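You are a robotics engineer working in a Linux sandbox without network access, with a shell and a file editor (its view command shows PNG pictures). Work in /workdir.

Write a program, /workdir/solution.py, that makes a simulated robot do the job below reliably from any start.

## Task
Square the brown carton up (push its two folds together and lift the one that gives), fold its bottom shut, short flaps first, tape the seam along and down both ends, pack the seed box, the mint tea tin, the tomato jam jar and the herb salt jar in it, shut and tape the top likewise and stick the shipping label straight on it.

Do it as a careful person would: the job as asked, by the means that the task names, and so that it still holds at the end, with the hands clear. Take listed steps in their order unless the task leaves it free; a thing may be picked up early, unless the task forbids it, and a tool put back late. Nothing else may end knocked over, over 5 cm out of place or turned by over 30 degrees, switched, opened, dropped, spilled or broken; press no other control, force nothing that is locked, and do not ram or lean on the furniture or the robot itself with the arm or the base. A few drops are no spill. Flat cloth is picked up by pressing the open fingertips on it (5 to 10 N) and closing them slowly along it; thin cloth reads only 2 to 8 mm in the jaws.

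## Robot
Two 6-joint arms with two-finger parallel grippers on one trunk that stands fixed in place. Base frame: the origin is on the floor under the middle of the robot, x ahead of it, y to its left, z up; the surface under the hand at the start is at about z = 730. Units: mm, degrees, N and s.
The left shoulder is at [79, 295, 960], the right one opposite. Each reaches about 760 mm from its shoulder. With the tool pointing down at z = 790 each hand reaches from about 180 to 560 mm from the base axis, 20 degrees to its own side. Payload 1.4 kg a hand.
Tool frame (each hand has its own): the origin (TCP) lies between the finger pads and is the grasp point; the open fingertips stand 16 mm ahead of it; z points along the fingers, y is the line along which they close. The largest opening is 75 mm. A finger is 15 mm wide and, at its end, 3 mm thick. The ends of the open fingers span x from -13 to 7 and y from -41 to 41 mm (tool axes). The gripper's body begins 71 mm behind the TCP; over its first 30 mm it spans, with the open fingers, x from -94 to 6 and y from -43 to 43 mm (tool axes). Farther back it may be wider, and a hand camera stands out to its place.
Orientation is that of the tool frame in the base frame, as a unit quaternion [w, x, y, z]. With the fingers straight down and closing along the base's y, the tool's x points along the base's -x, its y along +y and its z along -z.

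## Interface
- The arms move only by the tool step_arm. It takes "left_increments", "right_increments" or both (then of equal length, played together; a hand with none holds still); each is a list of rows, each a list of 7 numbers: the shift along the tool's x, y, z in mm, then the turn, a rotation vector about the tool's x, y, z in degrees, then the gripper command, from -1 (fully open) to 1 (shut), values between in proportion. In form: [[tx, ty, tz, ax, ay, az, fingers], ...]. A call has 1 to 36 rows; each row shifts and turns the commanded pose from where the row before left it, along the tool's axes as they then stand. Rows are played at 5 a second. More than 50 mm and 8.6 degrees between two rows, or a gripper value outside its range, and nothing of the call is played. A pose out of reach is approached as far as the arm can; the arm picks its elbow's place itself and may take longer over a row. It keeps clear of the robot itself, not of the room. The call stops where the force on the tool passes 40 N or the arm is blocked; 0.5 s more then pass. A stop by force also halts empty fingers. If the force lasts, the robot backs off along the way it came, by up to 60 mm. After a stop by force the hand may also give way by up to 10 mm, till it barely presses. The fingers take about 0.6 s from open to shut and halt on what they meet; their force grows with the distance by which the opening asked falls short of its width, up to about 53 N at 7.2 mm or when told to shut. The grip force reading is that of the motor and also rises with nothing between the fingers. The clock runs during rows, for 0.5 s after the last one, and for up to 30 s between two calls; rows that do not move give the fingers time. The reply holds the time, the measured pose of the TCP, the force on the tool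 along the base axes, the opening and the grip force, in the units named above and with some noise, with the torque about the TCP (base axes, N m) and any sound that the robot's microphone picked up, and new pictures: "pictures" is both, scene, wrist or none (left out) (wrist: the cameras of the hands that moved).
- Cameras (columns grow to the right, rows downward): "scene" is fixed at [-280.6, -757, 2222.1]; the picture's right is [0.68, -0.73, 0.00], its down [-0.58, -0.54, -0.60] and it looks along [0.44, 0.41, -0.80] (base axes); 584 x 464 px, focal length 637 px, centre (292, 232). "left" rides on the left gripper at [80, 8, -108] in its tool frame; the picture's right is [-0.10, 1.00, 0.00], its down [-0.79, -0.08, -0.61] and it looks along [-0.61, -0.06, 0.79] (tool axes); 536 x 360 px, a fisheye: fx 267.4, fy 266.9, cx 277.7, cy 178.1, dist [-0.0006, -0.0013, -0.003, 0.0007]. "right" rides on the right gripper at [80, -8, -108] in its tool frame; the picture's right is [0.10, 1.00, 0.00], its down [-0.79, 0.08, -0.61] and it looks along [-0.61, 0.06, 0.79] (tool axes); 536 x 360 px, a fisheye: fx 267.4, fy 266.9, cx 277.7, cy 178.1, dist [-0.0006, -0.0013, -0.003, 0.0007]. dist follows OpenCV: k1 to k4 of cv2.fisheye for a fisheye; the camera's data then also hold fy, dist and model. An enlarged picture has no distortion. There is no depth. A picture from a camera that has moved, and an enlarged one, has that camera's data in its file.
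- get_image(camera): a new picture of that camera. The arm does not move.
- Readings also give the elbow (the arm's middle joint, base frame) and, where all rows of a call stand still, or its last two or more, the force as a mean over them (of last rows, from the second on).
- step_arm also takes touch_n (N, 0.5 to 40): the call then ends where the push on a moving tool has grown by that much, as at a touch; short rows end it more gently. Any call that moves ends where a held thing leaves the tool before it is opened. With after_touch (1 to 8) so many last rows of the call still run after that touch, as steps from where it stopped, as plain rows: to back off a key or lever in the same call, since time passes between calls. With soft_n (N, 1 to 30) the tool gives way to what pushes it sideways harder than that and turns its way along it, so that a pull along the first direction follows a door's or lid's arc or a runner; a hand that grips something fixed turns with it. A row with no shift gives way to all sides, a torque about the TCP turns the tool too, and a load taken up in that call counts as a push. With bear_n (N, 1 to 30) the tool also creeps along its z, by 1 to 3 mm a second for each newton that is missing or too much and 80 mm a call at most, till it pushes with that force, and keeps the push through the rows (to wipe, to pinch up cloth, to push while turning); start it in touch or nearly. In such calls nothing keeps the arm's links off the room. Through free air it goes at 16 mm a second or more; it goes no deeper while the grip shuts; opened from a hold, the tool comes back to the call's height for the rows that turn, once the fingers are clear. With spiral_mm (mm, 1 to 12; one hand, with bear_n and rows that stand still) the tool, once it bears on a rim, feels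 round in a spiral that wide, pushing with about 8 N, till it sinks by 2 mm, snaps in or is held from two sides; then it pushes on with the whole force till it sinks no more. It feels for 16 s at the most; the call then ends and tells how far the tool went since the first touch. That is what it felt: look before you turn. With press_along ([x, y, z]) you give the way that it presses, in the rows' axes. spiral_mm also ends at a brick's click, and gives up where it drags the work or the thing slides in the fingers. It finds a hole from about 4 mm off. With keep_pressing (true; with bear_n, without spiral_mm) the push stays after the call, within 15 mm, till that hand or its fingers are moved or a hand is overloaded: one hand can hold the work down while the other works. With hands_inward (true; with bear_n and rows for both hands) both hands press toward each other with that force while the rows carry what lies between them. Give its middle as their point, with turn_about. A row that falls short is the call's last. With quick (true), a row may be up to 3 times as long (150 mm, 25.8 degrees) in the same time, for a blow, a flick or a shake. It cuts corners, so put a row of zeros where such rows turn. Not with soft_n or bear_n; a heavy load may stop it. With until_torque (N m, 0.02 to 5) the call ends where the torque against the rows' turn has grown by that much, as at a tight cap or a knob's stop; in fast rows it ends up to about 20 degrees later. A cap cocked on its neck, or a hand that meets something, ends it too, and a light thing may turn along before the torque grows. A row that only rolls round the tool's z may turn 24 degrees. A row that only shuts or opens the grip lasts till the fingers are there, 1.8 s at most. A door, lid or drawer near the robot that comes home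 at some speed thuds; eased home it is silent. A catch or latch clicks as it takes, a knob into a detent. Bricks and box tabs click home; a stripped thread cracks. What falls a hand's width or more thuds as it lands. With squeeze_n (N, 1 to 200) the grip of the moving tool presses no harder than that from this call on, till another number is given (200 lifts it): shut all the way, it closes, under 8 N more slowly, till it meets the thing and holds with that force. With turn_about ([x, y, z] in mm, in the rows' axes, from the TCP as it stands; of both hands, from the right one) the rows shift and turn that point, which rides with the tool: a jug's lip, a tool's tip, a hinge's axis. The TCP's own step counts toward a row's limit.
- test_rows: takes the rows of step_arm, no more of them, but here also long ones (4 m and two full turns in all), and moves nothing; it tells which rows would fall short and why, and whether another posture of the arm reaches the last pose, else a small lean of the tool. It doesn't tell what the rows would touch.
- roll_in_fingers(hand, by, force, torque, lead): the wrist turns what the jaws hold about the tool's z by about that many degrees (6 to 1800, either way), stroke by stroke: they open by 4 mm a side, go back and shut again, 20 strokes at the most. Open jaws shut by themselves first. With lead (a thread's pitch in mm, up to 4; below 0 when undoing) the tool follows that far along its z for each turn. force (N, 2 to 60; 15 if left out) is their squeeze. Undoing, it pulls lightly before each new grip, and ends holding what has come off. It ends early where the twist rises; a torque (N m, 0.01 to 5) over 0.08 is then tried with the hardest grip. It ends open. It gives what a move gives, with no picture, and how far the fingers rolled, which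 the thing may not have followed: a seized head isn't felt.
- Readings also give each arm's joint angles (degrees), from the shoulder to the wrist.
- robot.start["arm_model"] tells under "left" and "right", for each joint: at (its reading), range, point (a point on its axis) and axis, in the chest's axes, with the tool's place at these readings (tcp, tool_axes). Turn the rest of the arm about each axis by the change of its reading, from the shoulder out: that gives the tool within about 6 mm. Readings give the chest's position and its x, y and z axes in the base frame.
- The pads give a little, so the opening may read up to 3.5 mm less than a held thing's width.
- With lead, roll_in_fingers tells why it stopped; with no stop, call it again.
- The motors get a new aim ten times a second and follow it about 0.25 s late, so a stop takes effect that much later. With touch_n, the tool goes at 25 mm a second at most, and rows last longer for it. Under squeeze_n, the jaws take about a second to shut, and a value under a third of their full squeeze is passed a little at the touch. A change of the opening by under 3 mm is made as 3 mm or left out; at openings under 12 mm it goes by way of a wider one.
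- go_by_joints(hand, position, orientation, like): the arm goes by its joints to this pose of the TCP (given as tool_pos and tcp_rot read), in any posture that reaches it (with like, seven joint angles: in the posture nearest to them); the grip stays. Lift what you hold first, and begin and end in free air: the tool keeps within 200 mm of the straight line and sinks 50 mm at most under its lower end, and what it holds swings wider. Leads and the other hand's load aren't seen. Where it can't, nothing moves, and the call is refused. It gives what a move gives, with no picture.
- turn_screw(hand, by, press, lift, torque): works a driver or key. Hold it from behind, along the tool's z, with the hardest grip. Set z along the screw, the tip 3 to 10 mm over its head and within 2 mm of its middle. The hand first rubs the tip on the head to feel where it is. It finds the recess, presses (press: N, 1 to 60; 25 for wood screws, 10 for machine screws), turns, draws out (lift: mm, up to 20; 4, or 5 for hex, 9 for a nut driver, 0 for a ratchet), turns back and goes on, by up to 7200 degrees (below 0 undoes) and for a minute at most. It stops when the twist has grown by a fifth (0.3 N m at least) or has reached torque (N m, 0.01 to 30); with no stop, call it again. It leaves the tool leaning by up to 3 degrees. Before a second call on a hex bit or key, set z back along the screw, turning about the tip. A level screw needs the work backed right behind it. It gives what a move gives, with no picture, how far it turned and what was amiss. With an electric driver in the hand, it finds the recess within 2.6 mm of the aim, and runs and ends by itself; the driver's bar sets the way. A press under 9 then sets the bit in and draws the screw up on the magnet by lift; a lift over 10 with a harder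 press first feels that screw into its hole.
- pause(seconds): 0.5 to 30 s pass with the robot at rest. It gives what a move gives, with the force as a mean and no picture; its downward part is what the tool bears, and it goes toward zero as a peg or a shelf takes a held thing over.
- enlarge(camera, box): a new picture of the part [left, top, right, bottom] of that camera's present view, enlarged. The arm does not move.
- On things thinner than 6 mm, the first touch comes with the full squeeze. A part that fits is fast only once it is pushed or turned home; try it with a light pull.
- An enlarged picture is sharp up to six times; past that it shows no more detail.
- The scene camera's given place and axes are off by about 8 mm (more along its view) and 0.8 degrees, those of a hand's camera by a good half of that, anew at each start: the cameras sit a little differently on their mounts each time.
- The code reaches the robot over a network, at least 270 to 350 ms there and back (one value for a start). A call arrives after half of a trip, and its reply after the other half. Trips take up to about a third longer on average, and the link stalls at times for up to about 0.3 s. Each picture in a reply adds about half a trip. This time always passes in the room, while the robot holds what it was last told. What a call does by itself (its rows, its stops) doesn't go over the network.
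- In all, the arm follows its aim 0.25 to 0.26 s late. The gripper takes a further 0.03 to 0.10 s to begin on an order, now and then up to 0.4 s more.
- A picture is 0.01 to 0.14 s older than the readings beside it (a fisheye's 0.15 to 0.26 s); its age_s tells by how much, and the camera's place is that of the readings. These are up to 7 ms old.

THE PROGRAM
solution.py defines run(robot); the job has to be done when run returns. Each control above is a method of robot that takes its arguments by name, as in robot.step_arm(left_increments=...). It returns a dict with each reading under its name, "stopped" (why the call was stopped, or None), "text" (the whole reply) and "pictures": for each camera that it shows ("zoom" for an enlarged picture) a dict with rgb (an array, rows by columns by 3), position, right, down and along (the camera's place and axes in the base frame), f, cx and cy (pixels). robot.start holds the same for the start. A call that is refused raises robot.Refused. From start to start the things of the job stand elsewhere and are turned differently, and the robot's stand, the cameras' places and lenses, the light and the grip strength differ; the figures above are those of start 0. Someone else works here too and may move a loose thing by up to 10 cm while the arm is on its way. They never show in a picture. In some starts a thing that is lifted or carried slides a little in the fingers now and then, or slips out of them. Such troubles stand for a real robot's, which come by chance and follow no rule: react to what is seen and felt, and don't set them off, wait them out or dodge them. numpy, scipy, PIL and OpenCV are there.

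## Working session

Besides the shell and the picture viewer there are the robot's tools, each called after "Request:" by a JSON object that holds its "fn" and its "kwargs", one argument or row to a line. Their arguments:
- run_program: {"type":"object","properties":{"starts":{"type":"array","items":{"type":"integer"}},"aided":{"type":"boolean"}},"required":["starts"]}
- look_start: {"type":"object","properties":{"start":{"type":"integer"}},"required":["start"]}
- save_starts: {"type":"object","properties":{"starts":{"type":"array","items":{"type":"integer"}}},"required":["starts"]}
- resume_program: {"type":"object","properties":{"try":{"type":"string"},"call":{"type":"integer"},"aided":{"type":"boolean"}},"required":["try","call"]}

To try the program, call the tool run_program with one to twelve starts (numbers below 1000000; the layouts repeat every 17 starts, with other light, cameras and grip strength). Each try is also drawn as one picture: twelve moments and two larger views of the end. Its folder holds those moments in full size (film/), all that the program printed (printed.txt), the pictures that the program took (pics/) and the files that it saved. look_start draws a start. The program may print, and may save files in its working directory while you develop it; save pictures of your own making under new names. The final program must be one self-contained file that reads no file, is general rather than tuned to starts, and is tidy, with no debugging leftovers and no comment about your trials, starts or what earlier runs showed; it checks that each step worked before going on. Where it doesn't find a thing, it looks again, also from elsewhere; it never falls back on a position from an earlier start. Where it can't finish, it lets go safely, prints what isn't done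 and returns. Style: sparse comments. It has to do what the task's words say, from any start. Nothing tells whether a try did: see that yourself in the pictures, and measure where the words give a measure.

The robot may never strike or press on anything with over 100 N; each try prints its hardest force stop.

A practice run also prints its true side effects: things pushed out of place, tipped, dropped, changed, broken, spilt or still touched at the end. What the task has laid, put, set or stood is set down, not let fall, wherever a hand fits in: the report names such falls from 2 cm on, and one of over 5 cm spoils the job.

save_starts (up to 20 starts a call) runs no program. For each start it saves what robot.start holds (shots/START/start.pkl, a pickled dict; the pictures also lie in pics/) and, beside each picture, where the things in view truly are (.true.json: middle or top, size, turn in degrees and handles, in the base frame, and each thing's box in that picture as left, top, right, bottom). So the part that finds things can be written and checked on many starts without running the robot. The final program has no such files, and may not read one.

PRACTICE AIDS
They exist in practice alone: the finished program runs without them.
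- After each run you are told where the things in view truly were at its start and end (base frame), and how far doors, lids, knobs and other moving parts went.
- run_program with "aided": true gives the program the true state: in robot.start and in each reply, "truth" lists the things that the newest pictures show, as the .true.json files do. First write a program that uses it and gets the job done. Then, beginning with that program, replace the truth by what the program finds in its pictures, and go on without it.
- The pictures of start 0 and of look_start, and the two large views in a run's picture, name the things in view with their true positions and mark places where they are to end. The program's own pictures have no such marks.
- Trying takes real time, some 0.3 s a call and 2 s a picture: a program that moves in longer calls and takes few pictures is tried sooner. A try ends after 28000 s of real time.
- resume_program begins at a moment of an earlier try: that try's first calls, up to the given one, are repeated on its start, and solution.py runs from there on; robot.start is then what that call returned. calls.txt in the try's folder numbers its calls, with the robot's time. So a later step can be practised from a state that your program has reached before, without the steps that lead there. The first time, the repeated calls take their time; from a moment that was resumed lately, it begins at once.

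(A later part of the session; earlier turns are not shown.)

Request:
{"fn": "run_program", "kwargs": {
  "starts": [0,2,3,4,5,6,8,9,11,12,13,15],
  "aided": true
}}

```text
start 0: the program ran to its end; ended at 522 s after 267 calls; force stops 0; side effects: parcel gun is still touched; picture: runs/068_start0/film.png
truly, at the start (base frame, mm): brown carton middle [470.0, -60.0, 732.0], turned -80.0 degrees; seed box middle [288.0, 249.0, 745.0], turned -76.0 degrees; brown carton inside top [426.0, -67.0, 813.0], turned -80.0 degrees; mint tea tin middle [390.0, 373.0, 762.0], turned -130.0 degrees; tomato jam jar middle [469.0, 135.0, 761.0], turned -78.0 degrees; herb salt jar middle [366.0, 252.0, 759.0], turned -85.0 degrees; shipping label middle [591.0, 244.0, 805.0], turned -64.0 degrees; brown carton left bottom flap middle [378.0, -39.0, 738.0], turned to 0.0 degrees (shut 90.0, open 0.0); brown carton front bottom flap middle [380.0, -75.0, 732.0], turned to 0.0 degrees (shut 90.0, open 0.0); brown carton left wall middle [465.0, -25.0, 738.0], turned to 2.0 degrees (shut 90.0, open 0.0); brown carton back bottom flap middle [407.0, -232.0, 741.0], turned to 0.0 degrees (shut 90.0, open 0.0); label feeder middle [615.0, 255.0, 767.0], turned -64.0 degrees; brown carton left top flap middle [551.0, -10.0, 738.0], turned to 0.0 degrees (shut 90.0, open 0.0); brown carton back wall middle [497.0, -217.0, 741.0], turned to 178.0 degrees (shut 90.0, open 0.0); brown carton front top flap middle [560.0, -44.0, 732.0], turned to 0.0 degrees (shut 90.0, open 0.0); brown carton back top flap middle [587.0, -202.0, 741.0], turned to 0.0 degrees (shut 90.0, open 0.0)
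truly, at the end (base frame, mm): brown carton middle [461.0, -31.0, 732.0], turned -80.0 degrees; seed box middle [288.0, 249.0, 745.0], turned -76.0 degrees; brown carton inside top [417.0, -39.0, 814.0], turned -80.0 degrees; mint tea tin middle [390.0, 373.0, 762.0], turned -130.0 degrees; tomato jam jar middle [469.0, 135.0, 761.0], turned -78.0 degrees; herb salt jar middle [366.0, 252.0, 759.0], turned -85.0 degrees; shipping label middle [591.0, 244.0, 805.0], turned -64.0 degrees; red tape gun middle [259.0, -363.0, 1018.0], turned 173.0 degrees; brown carton right bottom flap middle [407.0, -238.0, 735.0], turned to 0.2 degrees (shut 90.0, open 0.0); brown carton back bottom flap middle [397.0, -204.0, 741.0], turned to 0.1 degrees (shut 90.0, open 0.0); brown carton back wall middle [487.0, -189.0, 741.0], turned to 178.0 degrees (shut 90.0, open 0.0); label feeder middle [615.0, 255.0, 767.0], turned -64.0 degrees; brown carton front bottom flap middle [371.0, -46.0, 732.0], turned to -0.0 degrees (shut 90.0, open 0.0)
truly, parts that move: brown carton left bottom flap turns from 90 (shut) to 0 (open) degrees: 0 at the start, 0 to 0.3 on the way, 0.3 at the end; brown carton front bottom flap turns from 90 (shut) to 0 (open) degrees: 0 at the start, 0 to 0 on the way, -0 at the end; brown carton left wall turns from 90 (shut) to 0 (open) degrees: 2 at the start, 2 to 2 on the way, 2 at the end; brown carton back bottom flap turns from 90 (shut) to 0 (open) degrees: 0 at the start, 0 to 0.1 on the way, 0.1 at the end; brown carton left top flap turns from 90 (shut) to 0 (open) degrees: 0 at the start, 0 to 0.2 on the way, 0.2 at the end; brown carton back wall turns from 90 (shut) to 0 (open) degrees: 178 at the start, 178 to 178 on the way, 178 at the end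; brown carton front top flap turns from 90 (shut) to 0 (open) degrees: 0 at the start, 0 to 0 on the way, 0 at the end; brown carton back top flap turns from 90 (shut) to 0 (open) degrees: 0 at the start, 0 to 0.4 on the way, 0.4 at the end
0:0 1:88 Mishap: test drop
ok 2:192 Mishap: test drop
ok 3:237 Mishap: test drop
Mishap: the jaws read 0.0 mm
Mishap: the jaws read 25.4 mm
Mishap: the jaws read 21.8 mm
Mishap: the jaws read 21.8 mm
Mishap: the jaws read 21.8 mm
Mishap: the jaws read 21.8 mm
Mishap: the jaws read 21.8 mm
Mishap: the jaws read 21.8 mm
Mishap: the jaws read 21.8 mm
Traceback (most recent call last):
  File "solution.py", line 2311, in develop
    step()
    ~~~~^^
  File "solution.py", line 2343, in drop
    j.with_gun(j.fetch_gun); j.with_gun(j.return_gun); print('ok', end=' ')
    ~~~~~~~~~~^^^^^^^^^^^^^
  File "solution.py", line 1992, in with_gun
    raise Trouble('the tape gun could not be handled')
<run_path>.Trouble: the tape gun could not be handled

Mishap: the jaws read 21.8 mm
t522 real 1421 cpu 84

start 2: the program ran to its end; ended at 1343 s after 335 calls; force stops 0; side effects: none; picture: runs/068_start2/film.png
truly, at the start (base frame, mm): brown carton middle [514.0, -158.0, 732.0], turned -96.0 degrees; seed box middle [716.0, -10.0, 745.0], turned 98.0 degrees; brown carton inside top [470.0, -154.0, 813.0], turned -96.0 degrees; mint tea tin middle [402.0, 155.0, 762.0], turned 0.0 degrees; tomato jam jar middle [510.0, 41.0, 761.0], turned 177.0 degrees; herb salt jar middle [521.0, 170.0, 759.0], turned 111.0 degrees; shipping label middle [698.0, 141.0, 805.0], turned -116.0 degrees; brown carton left bottom flap middle [431.0, -114.0, 738.0], turned to 0.0 degrees (shut 90.0, open 0.0); brown carton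 front bottom flap middle [424.0, -149.0, 732.0], turned to 0.0 degrees (shut 90.0, open 0.0); brown carton back bottom flap middle [407.0, -308.0, 741.0], turned to 0.0 degrees (shut 90.0, open 0.0); brown carton left wall middle [518.0, -123.0, 738.0], turned to 2.0 degrees (shut 90.0, open 0.0); wooden tray middle [530.0, 546.0, 747.0], turned -90.0 degrees; brown carton right bottom flap middle [408.0, -343.0, 735.0], turned to -0.0 degrees (shut 90.0, open 0.0); brown carton back wall middle [498.0, -317.0, 741.0], turned to 178.0 degrees (shut 90.0, open 0.0); brown carton right wall middle [495.0, -352.0, 735.0], turned to 2.0 degrees (shut 90.0, open 0.0); brown carton left top flap middle [605.0, -132.0, 738.0], turned to 0.0 degrees (shut 90.0, open 0.0)
truly, at the end (base frame, mm): seed box middle [716.0, -10.0, 745.0], turned 98.0 degrees; brown carton inside top [470.0, -154.0, 813.0], turned -96.0 degrees; mint tea tin middle [402.0, 155.0, 762.0], turned 0.0 degrees; tomato jam jar middle [510.0, 41.0, 761.0], turned 177.0 degrees; herb salt jar middle [521.0, 170.0, 759.0], turned 111.0 degrees; shipping label middle [698.0, 141.0, 805.0], turned -116.0 degrees; brown carton back bottom flap middle [407.0, -308.0, 741.0], turned to 0.0 degrees (shut 90.0, open 0.0); brown carton right bottom flap middle [408.0, -343.0, 735.0], turned to -0.0 degrees (shut 90.0, open 0.0); brown carton back wall middle [498.0, -317.0, 741.0], turned to 178.0 degrees (shut 90.0, open 0.0); brown carton right wall middle [495.0, -352.0, 735.0], turned to 2.0 degrees (shut 90.0, open 0.0); brown carton front bottom flap middle [424.0, -149.0, 732.0], turned to 0.0 degrees (shut 90.0, open 0.0); brown carton left bottom flap middle [431.0, -114.0, 738.0], turned to 0.0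 degrees (shut 90.0, open 0.0); brown carton right top flap middle [582.0, -361.0, 735.0], turned to -0.0 degrees (shut 90.0, open 0.0); brown carton back top flap middle [589.0, -326.0, 741.0], turned to 0.0 degrees (shut 90.0, open 0.0); wooden tray middle [530.0, 546.0, 747.0], turned -90.0 degrees; brown carton left wall middle [518.0, -123.0, 738.0], turned to 2.0 degrees (shut 90.0, open 0.0)
truly, parts that move: brown carton left bottom flap turns from 90 (shut) to 0 (open) degrees: 0 at the start, 0 to 0 on the way, 0 at the end; brown carton front bottom flap turns from 90 (shut) to 0 (open) degrees: 0 at the start, 0 to 0 on the way, 0 at the end; brown carton back bottom flap turns from 90 (shut) to 0 (open) degrees: 0 at the start, 0 to 0 on the way, 0 at the end; brown carton left wall turns from 90 (shut) to 0 (open) degrees: 2 at the start, 2 to 2 on the way, 2 at the end; brown carton right bottom flap turns from 90 (shut) to 0 (open) degrees: -0 at the start, -0 to -0 on the way, -0 at the end; brown carton back wall turns from 90 (shut) to 0 (open) degrees: 178 at the start, 178 to 178 on the way, 178 at the end; brown carton right wall turns from 90 (shut) to 0 (open) degrees: 2 at the start, 2 to 2 on the way, 2 at the end; brown carton left top flap turns from 90 (shut) to 0 (open) degrees: 0 at the start, 0 to 0 on the way, 0 at the end
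0:0 1:86 Mishap: test drop
ok 2:189 Mishap: test drop
Mishap: the jaws read 0.0 mm
Mishap: the jaws read 0.0 mm
Mishap: the jaws read 0.0 mm
Mishap: the jaws read 0.0 mm
Mishap: the jaws read 0.0 mm
Mishap: the jaws read 0.0 mm
Mishap: the jaws read 0.0 mm
Mishap: the jaws read 0.0 mm
Traceback (most recent call last):
  File "solution.py", line 2311, in develop
    step()
    ~~~~^^
  File "solution.py", line 2343, in drop
    j.with_gun(j.fetch_gun); j.with_gun(j.return_gun); print('ok', end=' ')
    ~~~~~~~~~~^^^^^^^^^^^^^
  File "solution.py", line 1992, in with_gun
    raise Trouble('the tape gun could not be handled')
<run_path>.Trouble: the tape gun could not be handled

t1342 real 3171 cpu 562

start 3: the program ran to its end; ended at 437 s after 164 calls; force stops 0; side effects: none; picture: runs/068_start3/film.png
truly, at the start (base frame, mm): brown carton middle [360.0, -37.0, 732.0], turned -90.0 degrees; seed box middle [362.0, 190.0, 745.0], turned 49.0 degrees; brown carton inside top [315.0, -37.0, 813.0], turned -90.0 degrees; mint tea tin middle [224.0, 257.0, 762.0], turned -140.0 degrees; tomato jam jar middle [217.0, 124.0, 761.0], turned 69.0 degrees; herb salt jar middle [380.0, 317.0, 759.0], turned 9.0 degrees; shipping label middle [495.0, 228.0, 805.0], turned -90.0 degrees; label feeder middle [521.0, 228.0, 767.0], turned -90.0 degrees; brown carton left bottom flap middle [273.0, -2.0, 738.0], turned to 0.0 degrees (shut 90.0, open 0.0); brown carton front bottom flap middle [269.0, -37.0, 732.0], turned to 0.0 degrees (shut 90.0, open 0.0); brown carton left wall middle [360.0, -2.0, 738.0], turned to 2.0 degrees (shut 90.0, open 0.0); brown carton back bottom flap middle [269.0, -197.0, 741.0], turned to 0.0 degrees (shut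 90.0, open 0.0); brown carton left top flap middle [447.0, -2.0, 738.0], turned to 0.0 degrees (shut 90.0, open 0.0); brown carton back wall middle [360.0, -197.0, 741.0], turned to 178.0 degrees (shut 90.0, open 0.0); brown carton front top flap middle [451.0, -37.0, 732.0], turned to 0.0 degrees (shut 90.0, open 0.0); brown carton right bottom flap middle [273.0, -232.0, 735.0], turned to -0.0 degrees (shut 90.0, open 0.0)
truly, at the end (base frame, mm): seed box middle [362.0, 190.0, 745.0], turned 49.0 degrees; brown carton inside top [315.0, -37.0, 813.0], turned -90.0 degrees; mint tea tin middle [224.0, 257.0, 762.0], turned -140.0 degrees; tomato jam jar middle [217.0, 124.0, 761.0], turned 69.0 degrees; herb salt jar middle [380.0, 317.0, 759.0], turned 9.0 degrees; shipping label middle [495.0, 228.0, 805.0], turned -90.0 degrees; red tape gun middle [393.0, -452.0, 759.0], turned 4.0 degrees; brown carton right bottom flap middle [273.0, -232.0, 735.0], turned to -0.0 degrees (shut 90.0, open 0.0); brown carton right wall middle [360.0, -232.0, 735.0], turned to 2.0 degrees (shut 90.0, open 0.0); brown carton back bottom flap middle [269.0, -197.0, 741.0], turned to 0.0 degrees (shut 90.0, open 0.0); brown carton back wall middle [360.0, -197.0, 741.0], turned to 178.0 degrees (shut 90.0, open 0.0); brown carton right top flap middle [447.0, -232.0, 735.0], turned to -0.0 degrees (shut 90.0, open 0.0); brown carton back top flap middle [451.0, -197.0, 741.0], turned to 0.0 degrees (shut 90.0, open 0.0); label feeder middle [521.0, 228.0, 767.0], turned -90.0 degrees; wooden tray middle [380.0, 646.0, 747.0], turned -90.0 degrees; brown carton front bottom flap middle [269.0, -37.0, 732.0], turned to 0.0 degrees (shut 90.0, open 0.0)
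truly, parts that move: brown carton left bottom flap turns from 90 (shut) to 0 (open) degrees: 0 at the start, 0 to 0 on the way, 0 at the end; brown carton front bottom flap turns from 90 (shut) to 0 (open) degrees: 0 at the start, 0 to 0 on the way, 0 at the end; brown carton left wall turns from 90 (shut) to 0 (open) degrees: 2 at the start, 2 to 2 on the way, 2 at the end; brown carton back bottom flap turns from 90 (shut) to 0 (open) degrees: 0 at the start, 0 to 0 on the way, 0 at the end; brown carton left top flap turns from 90 (shut) to 0 (open) degrees: 0 at the start, 0 to 0 on the way, 0 at the end; brown carton back wall turns from 90 (shut) to 0 (open) degrees: 178 at the start, 178 to 178 on the way, 178 at the end; brown carton front top flap turns from 90 (shut) to 0 (open) degrees: 0 at the start, 0 to 0 on the way, 0 at the end; brown carton right bottom flap turns from 90 (shut) to 0 (open) degrees: -0 at the start, -0 to -0 on the way, -0 at the end
0:0 1:83 Mishap: test drop
ok 2:250 Mishap: test drop
ok 3:293 Mishap: test drop
ok 4:379 END
t436 real 1246 cpu 83

start 4: the program ran to its end; ended at 633 s after 221 calls; force stops 0; side effects: none; picture: runs/068_start4/film.png
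truly, at the start (base frame, mm): brown carton middle [410.0, -137.0, 732.0], turned -90.0 degrees; seed box middle [415.0, 60.0, 745.0], turned -82.0 degrees; brown carton inside top [365.0, -137.0, 813.0], turned -90.0 degrees; mint tea tin middle [280.0, 249.0, 762.0], turned 134.0 degrees; tomato jam jar middle [281.0, 71.0, 761.0], turned -89.0 degrees; herb salt jar middle [371.0, 170.0, 759.0], turned 123.0 degrees; shipping label middle [545.0, 128.0, 805.0], turned -90.0 degrees; brown carton left bottom flap middle [323.0, -102.0, 738.0], turned to 0.0 degrees (shut 90.0, open 0.0); brown carton front bottom flap middle [319.0, -137.0, 732.0], turned to 0.0 degrees (shut 90.0, open 0.0); brown carton left wall middle [410.0, -102.0, 738.0], turned to 2.0 degrees (shut 90.0, open 0.0); brown carton back bottom flap middle [319.0, -297.0, 741.0], turned to 0.0 degrees (shut 90.0, open 0.0); brown carton left top flap middle [497.0, -102.0, 738.0], turned to 0.0 degrees (shut 90.0, open 0.0); brown carton back wall middle [410.0, -297.0, 741.0], turned to 178.0 degrees (shut 90.0, open 0.0); brown carton front top flap middle [501.0, -137.0, 732.0], turned to 0.0 degrees (shut 90.0, open 0.0); brown carton right bottom flap middle [323.0, -332.0, 735.0], turned to -0.0 degrees (shut 90.0, open 0.0); brown carton right wall middle [410.0, -332.0, 735.0], turned to 2.0 degrees (shut 90.0, open 0.0)
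truly, at the end (base frame, mm): brown carton middle [410.0, -137.0, 732.0], turned -90.0 degrees; seed box middle [415.0, 60.0, 745.0], turned -82.0 degrees; brown carton inside top [365.0, -137.0, 813.0], turned -90.0 degrees; mint tea tin middle [280.0, 249.0, 762.0], turned 134.0 degrees; tomato jam jar middle [281.0, 71.0, 761.0], turned -89.0 degrees; herb salt jar middle [371.0, 170.0, 759.0], turned 123.0 degrees; shipping label middle [545.0, 128.0, 805.0], turned -90.0 degrees; brown carton back bottom flap middle [319.0, -297.0, 741.0], turned to 0.0 degrees (shut 90.0, open 0.0); brown carton right bottom flap middle [323.0, -332.0, 735.0], turned to -0.0 degrees (shut 90.0, open 0.0); brown carton back wall middle [410.0, -297.0, 741.0], turned to 178.0 degrees (shut 90.0, open 0.0); brown carton right wall middle [410.0, -332.0, 735.0], turned to 2.0 degrees (shut 90.0, open 0.0); brown carton back top flap middle [501.0, -297.0, 741.0], turned to 0.0 degrees (shut 90.0, open 0.0); brown carton right top flap middle [498.0, -332.0, 735.0], turned to -0.0 degrees (shut 90.0, open 0.0); brown carton front bottom flap middle [319.0, -137.0, 732.0], turned to 0.0 degrees (shut 90.0, open 0.0); wooden tray middle [430.0, 546.0, 747.0], turned -90.0 degrees; brown carton left bottom flap middle [323.0, -102.0, 738.0], turned to 0.0 degrees (shut 90.0, open 0.0)
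truly, parts that move: brown carton left bottom flap turns from 90 (shut) to 0 (open) degrees: 0 at the start, 0 to 0 on the way, 0 at the end; brown carton front bottom flap turns from 90 (shut) to 0 (open) degrees: 0 at the start, 0 to 0 on the way, 0 at the end; brown carton left wall turns from 90 (shut) to 0 (open) degrees: 2 at the start, 2 to 2 on the way, 2 at the end; brown carton back bottom flap turns from 90 (shut) to 0 (open) degrees: 0 at the start, 0 to 0 on the way, 0 at the end; brown carton left top flap turns from 90 (shut) to 0 (open) degrees: 0 at the start, 0 to 0 on the way, 0 at the end; brown carton back wall turns from 90 (shut) to 0 (open) degrees: 178 at the start, 178 to 178 on the way, 178 at the end; brown carton front top flap turns from 90 (shut) to 0 (open) degrees: 0 at the start, 0 to 0 on the way, 0 at the end; brown carton right bottom flap turns from 90 (shut) to 0 (open) degrees: -0 at the start, -0 to -0 on the way, -0 at the end
0:0 1:82 Mishap: stopped in row 1 (right hand): the held thing left the tool; the commanded pose is now the measured one
Mishap: the jaws read 0.0 mm
Mishap: the jaws read 0.0 mm
Mishap: the jaws read 0.0 mm
Mishap: the jaws read 0.0 mm
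Mishap: the jaws read 0.0 mm
Mishap: the jaws read 0.0 mm
Mishap: the jaws read 0.0 mm
Mishap: the jaws read 0.0 mm
Mishap: the jaws read 0.0 mm
Mishap: the jaws read 0.0 mm
Traceback (most recent call last):
  File "solution.py", line 2311, in develop
    step()
    ~~~~^^
  File "solution.py", line 2343, in drop
    j.with_gun(j.fetch_gun); j.with_gun(j.return_gun); print('ok', end=' ')
    ~~~~~~~~~~^^^^^^^^^^^^^
  File "solution.py", line 1992, in with_gun
    raise Trouble('the tape gun could not be handled')
<run_path>.Trouble: the tape gun could not be handled

t633 real 1606 cpu 185

start 5: the program ran to its end; ended at 1140 s after 365 calls; force stops 0; side effects: none; picture: runs/068_start5/film.png
truly, at the start (base frame, mm): seed box middle [560.0, 273.0, 745.0], turned 175.0 degrees; brown carton inside top [465.0, -87.0, 813.0], turned -90.0 degrees; mint tea tin middle [405.0, 245.0, 762.0], turned 32.0 degrees; tomato jam jar middle [416.0, 142.0, 761.0], turned -158.0 degrees; herb salt jar middle [670.0, 65.0, 759.0], turned -66.0 degrees; shipping label middle [645.0, 178.0, 805.0], turned -90.0 degrees; brown carton front bottom flap middle [419.0, -87.0, 732.0], turned to 0.0 degrees (shut 90.0, open 0.0); brown carton left bottom flap middle [423.0, -52.0, 738.0], turned to 0.0 degrees (shut 90.0, open 0.0); brown carton back bottom flap middle [419.0, -247.0, 741.0], turned to 0.0 degrees (shut 90.0, open 0.0); brown carton left wall middle [510.0, -52.0, 738.0], turned to 2.0 degrees (shut 90.0, open 0.0); brown carton right bottom flap middle [423.0, -282.0, 735.0], turned to -0.0 degrees (shut 90.0, open 0.0); brown carton back wall middle [510.0, -247.0, 741.0], turned to 178.0 degrees (shut 90.0, open 0.0); brown carton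 right wall middle [510.0, -282.0, 735.0], turned to 2.0 degrees (shut 90.0, open 0.0); brown carton left top flap middle [597.0, -52.0, 738.0], turned to 0.0 degrees (shut 90.0, open 0.0); brown carton front top flap middle [601.0, -87.0, 732.0], turned to 0.0 degrees (shut 90.0, open 0.0); label feeder middle [671.0, 178.0, 767.0], turned -90.0 degrees
truly, at the end (base frame, mm): seed box middle [560.0, 273.0, 745.0], turned 175.0 degrees; brown carton inside top [402.0, -40.0, 813.0], turned -75.0 degrees; mint tea tin middle [405.0, 245.0, 762.0], turned 32.0 degrees; tomato jam jar middle [416.0, 142.0, 761.0], turned -158.0 degrees; herb salt jar middle [670.0, 65.0, 759.0], turned -66.0 degrees; shipping label middle [645.0, 178.0, 805.0], turned -90.0 degrees; brown carton back bottom flap middle [398.0, -206.0, 741.0], turned to 0.2 degrees (shut 90.0, open 0.0); brown carton back wall middle [486.0, -183.0, 741.0], turned to 178.0 degrees (shut 90.0, open 0.0); brown carton front bottom flap middle [357.0, -52.0, 732.0], turned to 0.1 degrees (shut 90.0, open 0.0)
truly, parts that move: brown carton front bottom flap turns from 90 (shut) to 0 (open) degrees: 0 at the start, 0 to 0.1 on the way, 0.1 at the end; brown carton left bottom flap turns from 90 (shut) to 0 (open) degrees: 0 at the start, 0 to 0.3 on the way, 0.3 at the end; brown carton back bottom flap turns from 90 (shut) to 0 (open) degrees: 0 at the start, 0 to 0.2 on the way, 0.2 at the end; brown carton left wall turns from 90 (shut) to 0 (open) degrees: 2 at the start, 2 to 2 on the way, 2 at the end; brown carton right bottom flap turns from 90 (shut) to 0 (open) degrees: -0 at the start, -0 to 0.2 on the way, 0.1 at the end; brown carton back wall turns from 90 (shut) to 0 (open) degrees: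 178 at the start, 178 to 178 on the way, 178 at the end; brown carton right wall turns from 90 (shut) to 0 (open) degrees: 2 at the start, 2 to 2 on the way, 2 at the end; brown carton left top flap turns from 90 (shut) to 0 (open) degrees: 0 at the start, 0 to 0.4 on the way, 0.3 at the end
0:0 1:90 Mishap: test drop
ok 2:196 Mishap: test drop
Mishap: the jaws read 39.9 mm
Mishap: the jaws read 0.0 mm
Mishap: the jaws read 30.0 mm
ok 3:450 Mishap: test drop
Mishap: the jaws read 0.0 mm
Mishap: the jaws read 7.7 mm
Mishap: the jaws read 0.0 mm
Mishap: the jaws read 0.0 mm
Mishap: the jaws read 0.0 mm
Mishap: the jaws read 0.0 mm
Mishap: the jaws read 0.0 mm
Mishap: the jaws read 0.0 mm
Mishap: the jaws read 0.0 mm
Mishap: the jaws read 0.0 mm
Mishap: the jaws read 0.0 mm
Traceback (most recent call last):
  File "solution.py", line 2311, in develop
    step()
    ~~~~^^
  File "solution.py", line 2343, in drop
    j.with_gun(j.fetch_gun); j.with_gun(j.return_gun); print('ok', end=' ')
    ~~~~~~~~~~^^^^^^^^^^^^^
  File "solution.py", line 1992, in with_gun
    raise Trouble('the tape gun could not be handled')
<run_path>.Trouble: the tape gun could not be handled

t1140 real 2573 cpu 307

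start 6: the program ran to its end; ended at 777 s after 237 calls; force stops 0; side effects: none; picture: runs/068_start6/film.png
truly, at the start (base frame, mm): brown carton middle [468.0, -92.0, 732.0], turned -74.0 degrees; seed box middle [647.0, 27.0, 745.0], turned 126.0 degrees; brown carton inside top [425.0, -105.0, 813.0], turned -74.0 degrees; mint tea tin middle [450.0, 219.0, 762.0], turned -144.0 degrees; tomato jam jar middle [411.0, 108.0, 761.0], turned -159.0 degrees; herb salt jar middle [570.0, 338.0, 759.0], turned -17.0 degrees; shipping label middle [651.0, 180.0, 805.0], turned -92.0 degrees; brown carton left bottom flap middle [374.0, -84.0, 738.0], turned to 0.0 degrees (shut 90.0, open 0.0); brown carton front bottom flap middle [380.0, -118.0, 732.0], turned to 0.0 degrees (shut 90.0, open 0.0); brown carton left wall middle [458.0, -59.0, 738.0], turned to 2.0 degrees (shut 90.0, open 0.0); brown carton back bottom flap middle [426.0, -272.0, 741.0], turned to 0.0 degrees (shut 90.0, open 0.0); brown carton left top flap middle [542.0, -34.0, 738.0], turned to 0.0 degrees (shut 90.0, open 0.0); brown carton front top flap middle [556.0, -67.0, 732.0], turned to 0.0 degrees (shut 90.0, open 0.0); brown carton back wall middle [513.0, -246.0, 741.0], turned to 178.0 degrees (shut 90.0, open 0.0); brown carton right bottom flap middle [439.0, -304.0, 735.0], turned to -0.0 degrees (shut 90.0, open 0.0); brown carton right wall middle [523.0, -280.0, 735.0], turned to 2.0 degrees (shut 90.0, open 0.0)
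truly, at the end (base frame, mm): seed box middle [647.0, 27.0, 745.0], turned 126.0 degrees; brown carton inside top [410.0, -82.0, 813.0], turned -72.0 degrees; mint tea tin middle [450.0, 219.0, 762.0], turned -144.0 degrees; tomato jam jar middle [411.0, 108.0, 761.0], turned -159.0 degrees; herb salt jar middle [570.0, 338.0, 759.0], turned -17.0 degrees; shipping label middle [651.0, 180.0, 805.0], turned -92.0 degrees; brown carton back bottom flap middle [414.0, -249.0, 741.0], turned to 0.1 degrees (shut 90.0, open 0.0); brown carton right bottom flap middle [429.0, -281.0, 735.0], turned to -0.0 degrees (shut 90.0, open 0.0); brown carton back wall middle [501.0, -221.0, 741.0], turned to 178.0 degrees (shut 90.0, open 0.0); brown carton right wall middle [512.0, -254.0, 735.0], turned to 2.0 degrees (shut 90.0, open 0.0); brown carton front bottom flap middle [365.0, -97.0, 732.0], turned to 0.0 degrees (shut 90.0, open 0.0); brown carton left bottom flap middle [358.0, -62.0, 738.0], turned to 0.1 degrees (shut 90.0, open 0.0)
truly, parts that move: brown carton left bottom flap turns from 90 (shut) to 0 (open) degrees: 0 at the start, 0 to 0.1 on the way, 0.1 at the end; brown carton front bottom flap turns from 90 (shut) to 0 (open) degrees: 0 at the start, 0 to 0 on the way, 0 at the end; brown carton left wall turns from 90 (shut) to 0 (open) degrees: 2 at the start, 2 to 2 on the way, 2 at the end; brown carton back bottom flap turns from 90 (shut) to 0 (open) degrees: 0 at the start, 0 to 0.1 on the way, 0.1 at the end; brown carton left top flap turns from 90 (shut) to 0 (open) degrees: 0 at the start, 0 to 0.1 on the way, 0.1 at the end; brown carton front top flap turns from 90 (shut) to 0 (open) degrees: 0 at the start, 0 to 0 on the way, 0 at the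 end; brown carton back wall turns from 90 (shut) to 0 (open) degrees: 178 at the start, 178 to 178 on the way, 178 at the end; brown carton right bottom flap turns from 90 (shut) to 0 (open) degrees: -0 at the start, -0 to -0 on the way, -0 at the end
0:0 1:92 Mishap: test drop
Mishap: the jaws read 0.0 mm
Mishap: the jaws read 0.0 mm
Mishap: the jaws read 0.0 mm
Mishap: the jaws read 0.0 mm
Mishap: the jaws read 0.0 mm
Mishap: the jaws read 0.0 mm
Mishap: the jaws read 0.0 mm
Mishap: the jaws read 0.0 mm
Mishap: the jaws read 0.0 mm
Mishap: the jaws read 0.0 mm
Traceback (most recent call last):
  File "solution.py", line 2311, in develop
    step()
    ~~~~^^
  File "solution.py", line 2343, in drop
    j.with_gun(j.fetch_gun); j.with_gun(j.return_gun); print('ok', end=' ')
    ~~~~~~~~~~^^^^^^^^^^^^^
  File "solution.py", line 1992, in with_gun
    raise Trouble('the tape gun could not be handled')
<run_path>.Trouble: the tape gun could not be handled

t777 real 1957 cpu 259

start 8: the program ran to its end; ended at 828 s after 278 calls; force stops 0; side effects: none; picture: runs/068_start8/film.png
truly, at the start (base frame, mm): seed box middle [498.0, 88.0, 745.0], turned 154.0 degrees; brown carton inside top [415.0, -137.0, 813.0], turned -90.0 degrees; mint tea tin middle [384.0, 212.0, 762.0], turned -20.0 degrees; tomato jam jar middle [361.0, 18.0, 761.0], turned 155.0 degrees; herb salt jar middle [469.0, 184.0, 759.0], turned -72.0 degrees; shipping label middle [595.0, 128.0, 805.0], turned -90.0 degrees; brown carton left bottom flap middle [373.0, -102.0, 738.0], turned to 0.0 degrees (shut 90.0, open 0.0); brown carton front bottom flap middle [369.0, -137.0, 732.0], turned to 0.0 degrees (shut 90.0, open 0.0); brown carton left wall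 middle [460.0, -102.0, 738.0], turned to 2.0 degrees (shut 90.0, open 0.0); brown carton back bottom flap middle [369.0, -297.0, 741.0], turned to 0.0 degrees (shut 90.0, open 0.0); brown carton right bottom flap middle [373.0, -332.0, 735.0], turned to -0.0 degrees (shut 90.0, open 0.0); label feeder middle [621.0, 128.0, 767.0], turned -90.0 degrees; brown carton back wall middle [460.0, -297.0, 741.0], turned to 178.0 degrees (shut 90.0, open 0.0); brown carton left top flap middle [547.0, -102.0, 738.0], turned to 0.0 degrees (shut 90.0, open 0.0); brown carton front top flap middle [551.0, -137.0, 732.0], turned to 0.0 degrees (shut 90.0, open 0.0); brown carton right wall middle [460.0, -332.0, 735.0], turned to 2.0 degrees (shut 90.0, open 0.0)
truly, at the end (base frame, mm): brown carton middle [427.0, -112.0, 732.0], turned -86.0 degrees; seed box middle [498.0, 88.0, 745.0], turned 154.0 degrees; brown carton inside top [383.0, -116.0, 814.0], turned -86.0 degrees; mint tea tin middle [384.0, 212.0, 762.0], turned -20.0 degrees; tomato jam jar middle [359.0, 23.0, 761.0], turned 152.0 degrees; herb salt jar middle [469.0, 184.0, 759.0], turned -72.0 degrees; shipping label middle [595.0, 128.0, 805.0], turned -90.0 degrees; brown carton back bottom flap middle [347.0, -278.0, 741.0], turned to 0.2 degrees (shut 90.0, open 0.0); brown carton right bottom flap middle [354.0, -313.0, 735.0], turned to 0.0 degrees (shut 90.0, open 0.0); brown carton back wall middle [438.0, -272.0, 741.0], turned to 178.0 degrees (shut 90.0, open 0.0); brown carton right wall middle [441.0, -307.0, 735.0], turned to 2.0 degrees (shut 90.0, open 0.0); brown carton front bottom flap middle [336.0, -119.0, 732.0], turned to 0.0 degrees (shut 90.0, open 0.0); brown carton right top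 flap middle [528.0, -301.0, 735.0], turned to -0.2 degrees (shut 90.0, open 0.0); brown carton back top flap middle [530.0, -266.0, 741.0], turned to 0.6 degrees (shut 90.0, open 0.0); brown carton left bottom flap middle [338.0, -83.0, 738.0], turned to 0.4 degrees (shut 90.0, open 0.0); wooden tray middle [480.0, 546.0, 747.0], turned -90.0 degrees
truly, parts that move: brown carton left bottom flap turns from 90 (shut) to 0 (open) degrees: 0 at the start, 0 to 0.4 on the way, 0.4 at the end; brown carton front bottom flap turns from 90 (shut) to 0 (open) degrees: 0 at the start, 0 to 0 on the way, 0 at the end; brown carton left wall turns from 90 (shut) to 0 (open) degrees: 2 at the start, 2 to 2 on the way, 2 at the end; brown carton back bottom flap turns from 90 (shut) to 0 (open) degrees: 0 at the start, 0 to 0.2 on the way, 0.2 at the end; brown carton right bottom flap turns from 90 (shut) to 0 (open) degrees: -0 at the start, -0 to -0 on the way, 0 at the end; brown carton back wall turns from 90 (shut) to 0 (open) degrees: 178 at the start, 178 to 178 on the way, 178 at the end; brown carton left top flap turns from 90 (shut) to 0 (open) degrees: 0 at the start, 0 to 0.4 on the way, 0.4 at the end; brown carton front top flap turns from 90 (shut) to 0 (open) degrees: 0 at the start, -0.1 to 0 on the way, -0.1 at the end
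0:0 1:91 Mishap: test drop
Mishap: the jaws read 30.2 mm
ok 2:269 Mishap: test drop
Mishap: the jaws read 0.0 mm
Mishap: the jaws read 1.7 mm
Mishap: stopped in row 5 (right hand): the held thing left the tool; the commanded pose is now the measured one
Mishap: the jaws read 0.0 mm
Mishap: the jaws read 0.0 mm
Mishap: the jaws read 0.0 mm
Mishap: the jaws read 0.0 mm
Mishap: the jaws read 0.0 mm
Mishap: the jaws read 0.0 mm
Mishap: the jaws read 0.0 mm
Mishap: the jaws read 0.0 mm
Traceback (most recent call last):
  File "solution.py", line 2311, in develop
    step()
    ~~~~^^
  File "solution.py", line 2343, in drop
    j.with_gun(j.fetch_gun); j.with_gun(j.return_gun); print('ok', end=' ')
    ~~~~~~~~~~^^^^^^^^^^^^^
  File "solution.py", line 1992, in with_gun
    raise Trouble('the tape gun could not be handled')
<run_path>.Trouble: the tape gun could not be handled

t828 real 2048 cpu 210

start 9: the program ran to its end; ended at 596 s after 202 calls; force stops 0; side effects: none; picture: runs/068_start9/film.png
truly, at the start (base frame, mm): brown carton middle [453.0, -174.0, 732.0], turned -88.0 degrees; seed box middle [477.0, 38.0, 745.0], turned 156.0 degrees; brown carton inside top [409.0, -175.0, 813.0], turned -88.0 degrees; mint tea tin middle [445.0, 260.0, 762.0], turned 140.0 degrees; tomato jam jar middle [415.0, 132.0, 761.0], turned 26.0 degrees; herb salt jar middle [563.0, 115.0, 759.0], turned 98.0 degrees; shipping label middle [659.0, 65.0, 805.0], turned -98.0 degrees; brown carton left bottom flap middle [365.0, -142.0, 738.0], turned to 0.0 degrees (shut 90.0, open 0.0); brown carton front bottom flap middle [362.0, -177.0, 732.0], turned to 0.0 degrees (shut 90.0, open 0.0); brown carton left wall middle [452.0, -138.0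, 738.0], turned to 2.0 degrees (shut 90.0, open 0.0); brown carton back bottom flap middle [367.0, -337.0, 741.0], turned to 0.0 degrees (shut 90.0, open 0.0); brown carton back wall middle [459.0, -333.0, 741.0], turned to 178.0 degrees (shut 90.0, open 0.0); brown carton right bottom flap middle [373.0, -372.0, 735.0], turned to -0.0 degrees (shut 90.0, open 0.0); brown carton left top flap middle [539.0, -135.0, 738.0], turned to 0.0 degrees (shut 90.0, open 0.0); brown carton front top flap middle [544.0, -170.0, 732.0], turned to 0.0 degrees (shut 90.0, open 0.0); brown carton right wall middle [460.0, -369.0, 735.0], turned to 2.0 degrees (shut 90.0, open 0.0)
truly, at the end (base frame, mm): brown carton middle [453.0, -174.0, 732.0], turned -88.0 degrees; seed box middle [477.0, 38.0, 745.0], turned 156.0 degrees; brown carton inside top [409.0, -175.0, 813.0], turned -88.0 degrees; mint tea tin middle [445.0, 260.0, 762.0], turned 140.0 degrees; tomato jam jar middle [415.0, 132.0, 761.0], turned 26.0 degrees; herb salt jar middle [563.0, 115.0, 759.0], turned 98.0 degrees; shipping label middle [659.0, 65.0, 805.0], turned -98.0 degrees; brown carton back bottom flap middle [367.0, -337.0, 741.0], turned to 0.0 degrees (shut 90.0, open 0.0); brown carton right bottom flap middle [373.0, -372.0, 735.0], turned to -0.0 degrees (shut 90.0, open 0.0); brown carton back wall middle [459.0, -333.0, 741.0], turned to 178.0 degrees (shut 90.0, open 0.0); brown carton right wall middle [460.0, -369.0, 735.0], turned to 2.0 degrees (shut 90.0, open 0.0); brown carton front bottom flap middle [362.0, -177.0, 732.0], turned to 0.0 degrees (shut 90.0, open 0.0); brown carton left bottom flap middle [365.0, -142.0, 738.0], turned to 0.0 degrees (shut 90.0, open 0.0); brown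 carton back top flap middle [550.0, -330.0, 741.0], turned to 0.0 degrees (shut 90.0, open 0.0); brown carton right top flap middle [547.0, -365.0, 735.0], turned to -0.0 degrees (shut 90.0, open 0.0); brown carton left wall middle [452.0, -138.0, 738.0], turned to 2.0 degrees (shut 90.0, open 0.0)
truly, parts that move: brown carton left bottom flap turns from 90 (shut) to 0 (open) degrees: 0 at the start, 0 to 0 on the way, 0 at the end; brown carton front bottom flap turns from 90 (shut) to 0 (open) degrees: 0 at the start, 0 to 0 on the way, 0 at the end; brown carton left wall turns from 90 (shut) to 0 (open) degrees: 2 at the start, 2 to 2 on the way, 2 at the end; brown carton back bottom flap turns from 90 (shut) to 0 (open) degrees: 0 at the start, 0 to 0 on the way, 0 at the end; brown carton back wall turns from 90 (shut) to 0 (open) degrees: 178 at the start, 178 to 178 on the way, 178 at the end; brown carton right bottom flap turns from 90 (shut) to 0 (open) degrees: -0 at the start, -0 to -0 on the way, -0 at the end; brown carton left top flap turns from 90 (shut) to 0 (open) degrees: 0 at the start, 0 to 0 on the way, 0 at the end; brown carton front top flap turns from 90 (shut) to 0 (open) degrees: 0 at the start, 0 to 0 on the way, 0 at the end
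0:0 1:88 Mishap: test drop
ok 2:254 Mishap: test drop
Mishap: the jaws read 27.9 mm
ok 3:396 Mishap: test drop
Mishap: the jaws read 36.9 mm
ok 4:590 END
t596 real 1583 cpu 114

start 11: the program ran to its end; ended at 1070 s after 299 calls; force stops 0; side effects: none; picture: runs/068_start11/film.png
truly, at the start (base frame, mm): brown carton middle [510.0, -87.0, 732.0], turned -90.0 degrees; seed box middle [680.0, 35.0, 745.0], turned 98.0 degrees; brown carton inside top [465.0, -87.0, 813.0], turned -90.0 degrees; mint tea tin middle [482.0, 286.0, 762.0], turned 114.0 degrees; tomato jam jar middle [384.0, 95.0, 761.0], turned -162.0 degrees; herb salt jar middle [561.0, 230.0, 759.0], turned 112.0 degrees; shipping label middle [645.0, 178.0, 805.0], turned -90.0 degrees; brown carton left bottom flap middle [423.0, -52.0, 738.0], turned to 0.0 degrees (shut 90.0, open 0.0); brown carton front bottom flap middle [419.0, -87.0, 732.0], turned to 0.0 degrees (shut 90.0, open 0.0); brown carton back bottom flap middle [419.0, -247.0, 741.0], turned to 0.0 degrees (shut 90.0, open 0.0); brown carton left wall middle [510.0, -52.0, 738.0], turned to 2.0 degrees (shut 90.0, open 0.0); wooden tray middle [530.0, 596.0, 747.0], turned -90.0 degrees; brown carton back wall middle [510.0, -247.0, 741.0], turned to 178.0 degrees (shut 90.0, open 0.0); brown carton left top flap middle [597.0, -52.0, 738.0], turned to 0.0 degrees (shut 90.0, open 0.0); brown carton front top flap middle [601.0, -87.0, 732.0], turned to 0.0 degrees (shut 90.0, open 0.0)
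truly, at the end (base frame, mm): seed box middle [680.0, 35.0, 745.0], turned 98.0 degrees; brown carton inside top [466.0, -87.0, 813.0], turned -90.0 degrees; mint tea tin middle [482.0, 286.0, 762.0], turned 114.0 degrees; tomato jam jar middle [384.0, 95.0, 761.0], turned -162.0 degrees; herb salt jar middle [561.0, 230.0, 759.0], turned 112.0 degrees; shipping label middle [645.0, 178.0, 805.0], turned -90.0 degrees; brown carton back bottom flap middle [419.0, -247.0, 741.0], turned to 0.0 degrees (shut 90.0, open 0.0); brown carton back wall middle [510.0, -247.0, 741.0], turned to 178.0 degrees (shut 90.0, open 0.0); brown carton front bottom flap middle [419.0, -87.0, 732.0], turned to -0.0 degrees (shut 90.0, open 0.0); brown carton back top flap middle [601.0, -247.0, 741.0], turned to 0.4 degrees (shut 90.0, open 0.0)
truly, parts that move: brown carton left bottom flap turns from 90 (shut) to 0 (open) degrees: 0 at the start, 0 to 0 on the way, 0 at the end; brown carton front bottom flap turns from 90 (shut) to 0 (open) degrees: 0 at the start, 0 to 0 on the way, -0 at the end; brown carton back bottom flap turns from 90 (shut) to 0 (open) degrees: 0 at the start, 0 to 0 on the way, 0 at the end; brown carton left wall turns from 90 (shut) to 0 (open) degrees: 2 at the start, 2 to 2 on the way, 2 at the end; brown carton back wall turns from 90 (shut) to 0 (open) degrees: 178 at the start, 178 to 178 on the way, 178 at the end; brown carton left top flap turns from 90 (shut) to 0 (open) degrees: 0 at the start, 0 to 0 on the way, 0 at the end; brown carton front top flap turns from 90 (shut) to 0 (open) degrees: 0 at the start, 0 to 0 on the way, 0 at the end; brown carton back top flap turns from 90 (shut) to 0 (open) degrees: 0 at the start, 0 to 0.5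 on the way, 0.4 at the end
0:0 1:90 Mishap: test drop
ok 2:196 Mishap: test drop
Mishap: the jaws read 0.0 mm
Mishap: the jaws read 0.0 mm
Mishap: the jaws read 0.0 mm
Mishap: the jaws read 0.0 mm
Mishap: the jaws read 0.0 mm
Mishap: the jaws read 0.0 mm
Mishap: the jaws read 0.0 mm
Mishap: the jaws read 0.0 mm
Mishap: the jaws read 0.0 mm
Traceback (most recent call last):
  File "solution.py", line 2311, in develop
    step()
    ~~~~^^
  File "solution.py", line 2343, in drop
    j.with_gun(j.fetch_gun); j.with_gun(j.return_gun); print('ok', end=' ')
    ~~~~~~~~~~^^^^^^^^^^^^^
  File "solution.py", line 1992, in with_gun
    raise Trouble('the tape gun could not be handled')
<run_path>.Trouble: the tape gun could not be handled

t1069 real 2441 cpu 351

start 12: the program ran to its end; ended at 872 s after 247 calls; force stops 9, the hardest at 40 N; side effects: none; picture: runs/068_start12/film.png
truly, at the start (base frame, mm): brown carton middle [460.0, -37.0, 732.0], turned -90.0 degrees; seed box middle [465.0, 325.0, 745.0], turned -44.0 degrees; brown carton inside top [415.0, -37.0, 813.0], turned -90.0 degrees; mint tea tin middle [558.0, 115.0, 762.0], turned -152.0 degrees; tomato jam jar middle [316.0, 176.0, 761.0], turned 70.0 degrees; herb salt jar middle [370.0, 278.0, 759.0], turned -84.0 degrees; shipping label middle [595.0, 228.0, 805.0], turned -90.0 degrees; brown carton left bottom flap middle [373.0, -2.0, 738.0], turned to 0.0 degrees (shut 90.0, open 0.0); brown carton front bottom flap middle [369.0, -37.0, 732.0], turned to 0.0 degrees (shut 90.0, open 0.0); brown carton back bottom flap middle [369.0, -197.0, 741.0], turned to 0.0 degrees (shut 90.0, open 0.0); brown carton left wall middle [460.0, -2.0, 738.0], turned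 to 2.0 degrees (shut 90.0, open 0.0); brown carton right bottom flap middle [373.0, -232.0, 735.0], turned to -0.0 degrees (shut 90.0, open 0.0); brown carton back wall middle [460.0, -197.0, 741.0], turned to 178.0 degrees (shut 90.0, open 0.0); label feeder middle [621.0, 228.0, 767.0], turned -90.0 degrees; brown carton right wall middle [460.0, -232.0, 735.0], turned to 2.0 degrees (shut 90.0, open 0.0); brown carton left top flap middle [547.0, -2.0, 738.0], turned to 0.0 degrees (shut 90.0, open 0.0)
truly, at the end (base frame, mm): brown carton middle [455.0, -32.0, 732.0], turned -90.0 degrees; seed box middle [465.0, 325.0, 745.0], turned -44.0 degrees; brown carton inside top [410.0, -32.0, 814.0], turned -90.0 degrees; mint tea tin middle [558.0, 115.0, 762.0], turned -153.0 degrees; tomato jam jar middle [316.0, 176.0, 761.0], turned 70.0 degrees; herb salt jar middle [370.0, 278.0, 759.0], turned -84.0 degrees; shipping label middle [595.0, 228.0, 805.0], turned -90.0 degrees; brown carton right bottom flap middle [367.0, -227.0, 735.0], turned to 0.3 degrees (shut 90.0, open 0.0); brown carton back bottom flap middle [364.0, -191.0, 741.0], turned to 0.0 degrees (shut 90.0, open 0.0); brown carton right wall middle [455.0, -227.0, 735.0], turned to 2.0 degrees (shut 90.0, open 0.0); brown carton back wall middle [455.0, -191.0, 741.0], turned to 178.0 degrees (shut 90.0, open 0.0); brown carton right top flap middle [542.0, -227.0, 735.0], turned to -0.3 degrees (shut 90.0, open 0.0); brown carton back top flap middle [546.0, -191.0, 741.0], turned to 0.7 degrees (shut 90.0, open 0.0); label feeder middle [621.0, 228.0, 767.0], turned -90.0 degrees
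truly, parts that move: brown carton left bottom flap turns from 90 (shut) to 0 (open) degrees: 0 at the start, 0 to 0 on the way, 0 at the end; brown carton front bottom flap turns from 90 (shut) to 0 (open) degrees: 0 at the start, 0 to 0.2 on the way, 0.2 at the end; brown carton back bottom flap turns from 90 (shut) to 0 (open) degrees: 0 at the start, 0 to 0 on the way, 0 at the end; brown carton left wall turns from 90 (shut) to 0 (open) degrees: 2 at the start, 2 to 2 on the way, 2 at the end; brown carton right bottom flap turns from 90 (shut) to 0 (open) degrees: -0 at the start, -0 to 0.3 on the way, 0.3 at the end; brown carton back wall turns from 90 (shut) to 0 (open) degrees: 178 at the start, 178 to 178 on the way, 178 at the end; brown carton right wall turns from 90 (shut) to 0 (open) degrees: 2 at the start, 2 to 2 on the way, 2 at the end; brown carton left top flap turns from 90 (shut) to 0 (open) degrees: 0 at the start, -0.2 to 0 on the way, -0.2 at the end
0:0 1:90 Mishap: test drop
ok 2:194 Mishap: test drop
ok 3:285 Mishap: test drop
Mishap: stopped in row 4 (right hand): the force on the tool passed its limit at 40 N (the readings are from after the stop); the commanded pose is now the measured one
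Mishap: the gun is nowhere to be seen
Mishap: stopped in row 2 (right hand): the force on the tool passed its limit at 40 N (the readings are from after the stop); the commanded pose is now the measured one
Mishap: stopped in row 4 (right hand): the force on the tool passed its limit at 40 N (the readings are from after the stop); the commanded pose is now the measured one
Mishap: stopped in row 2 (right hand): the force on the tool passed its limit at 40 N (the readings are from after the stop); the commanded pose is now the measured one
Mishap: stopped in row 3 (right hand): the force on the tool passed its limit at 40 N (the readings are from after the stop); the commanded pose is now the measured one
Mishap: stopped in row 4 (right hand): the force on the tool passed its limit at 40 N (the readings are from after the stop); the commanded pose is now the measured one
Mishap: stopped in row 5 (right hand): the force on the tool passed its limit at 40 N (the readings are from after the stop); the commanded pose is now the measured one
Traceback (most recent call last):
  File "solution.py", line 2311, in develop
    step()
    ~~~~^^
  File "solution.py", line 2343, in drop
    j.with_gun(j.fetch_gun); j.with_gun(j.return_gun); print('ok', end=' ')
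    ~~~~~~~~~~^^^^^^^^^^^^^
  File "solution.py", line 1992, in with_gun
    raise Trouble('the tape gun could not be handled')
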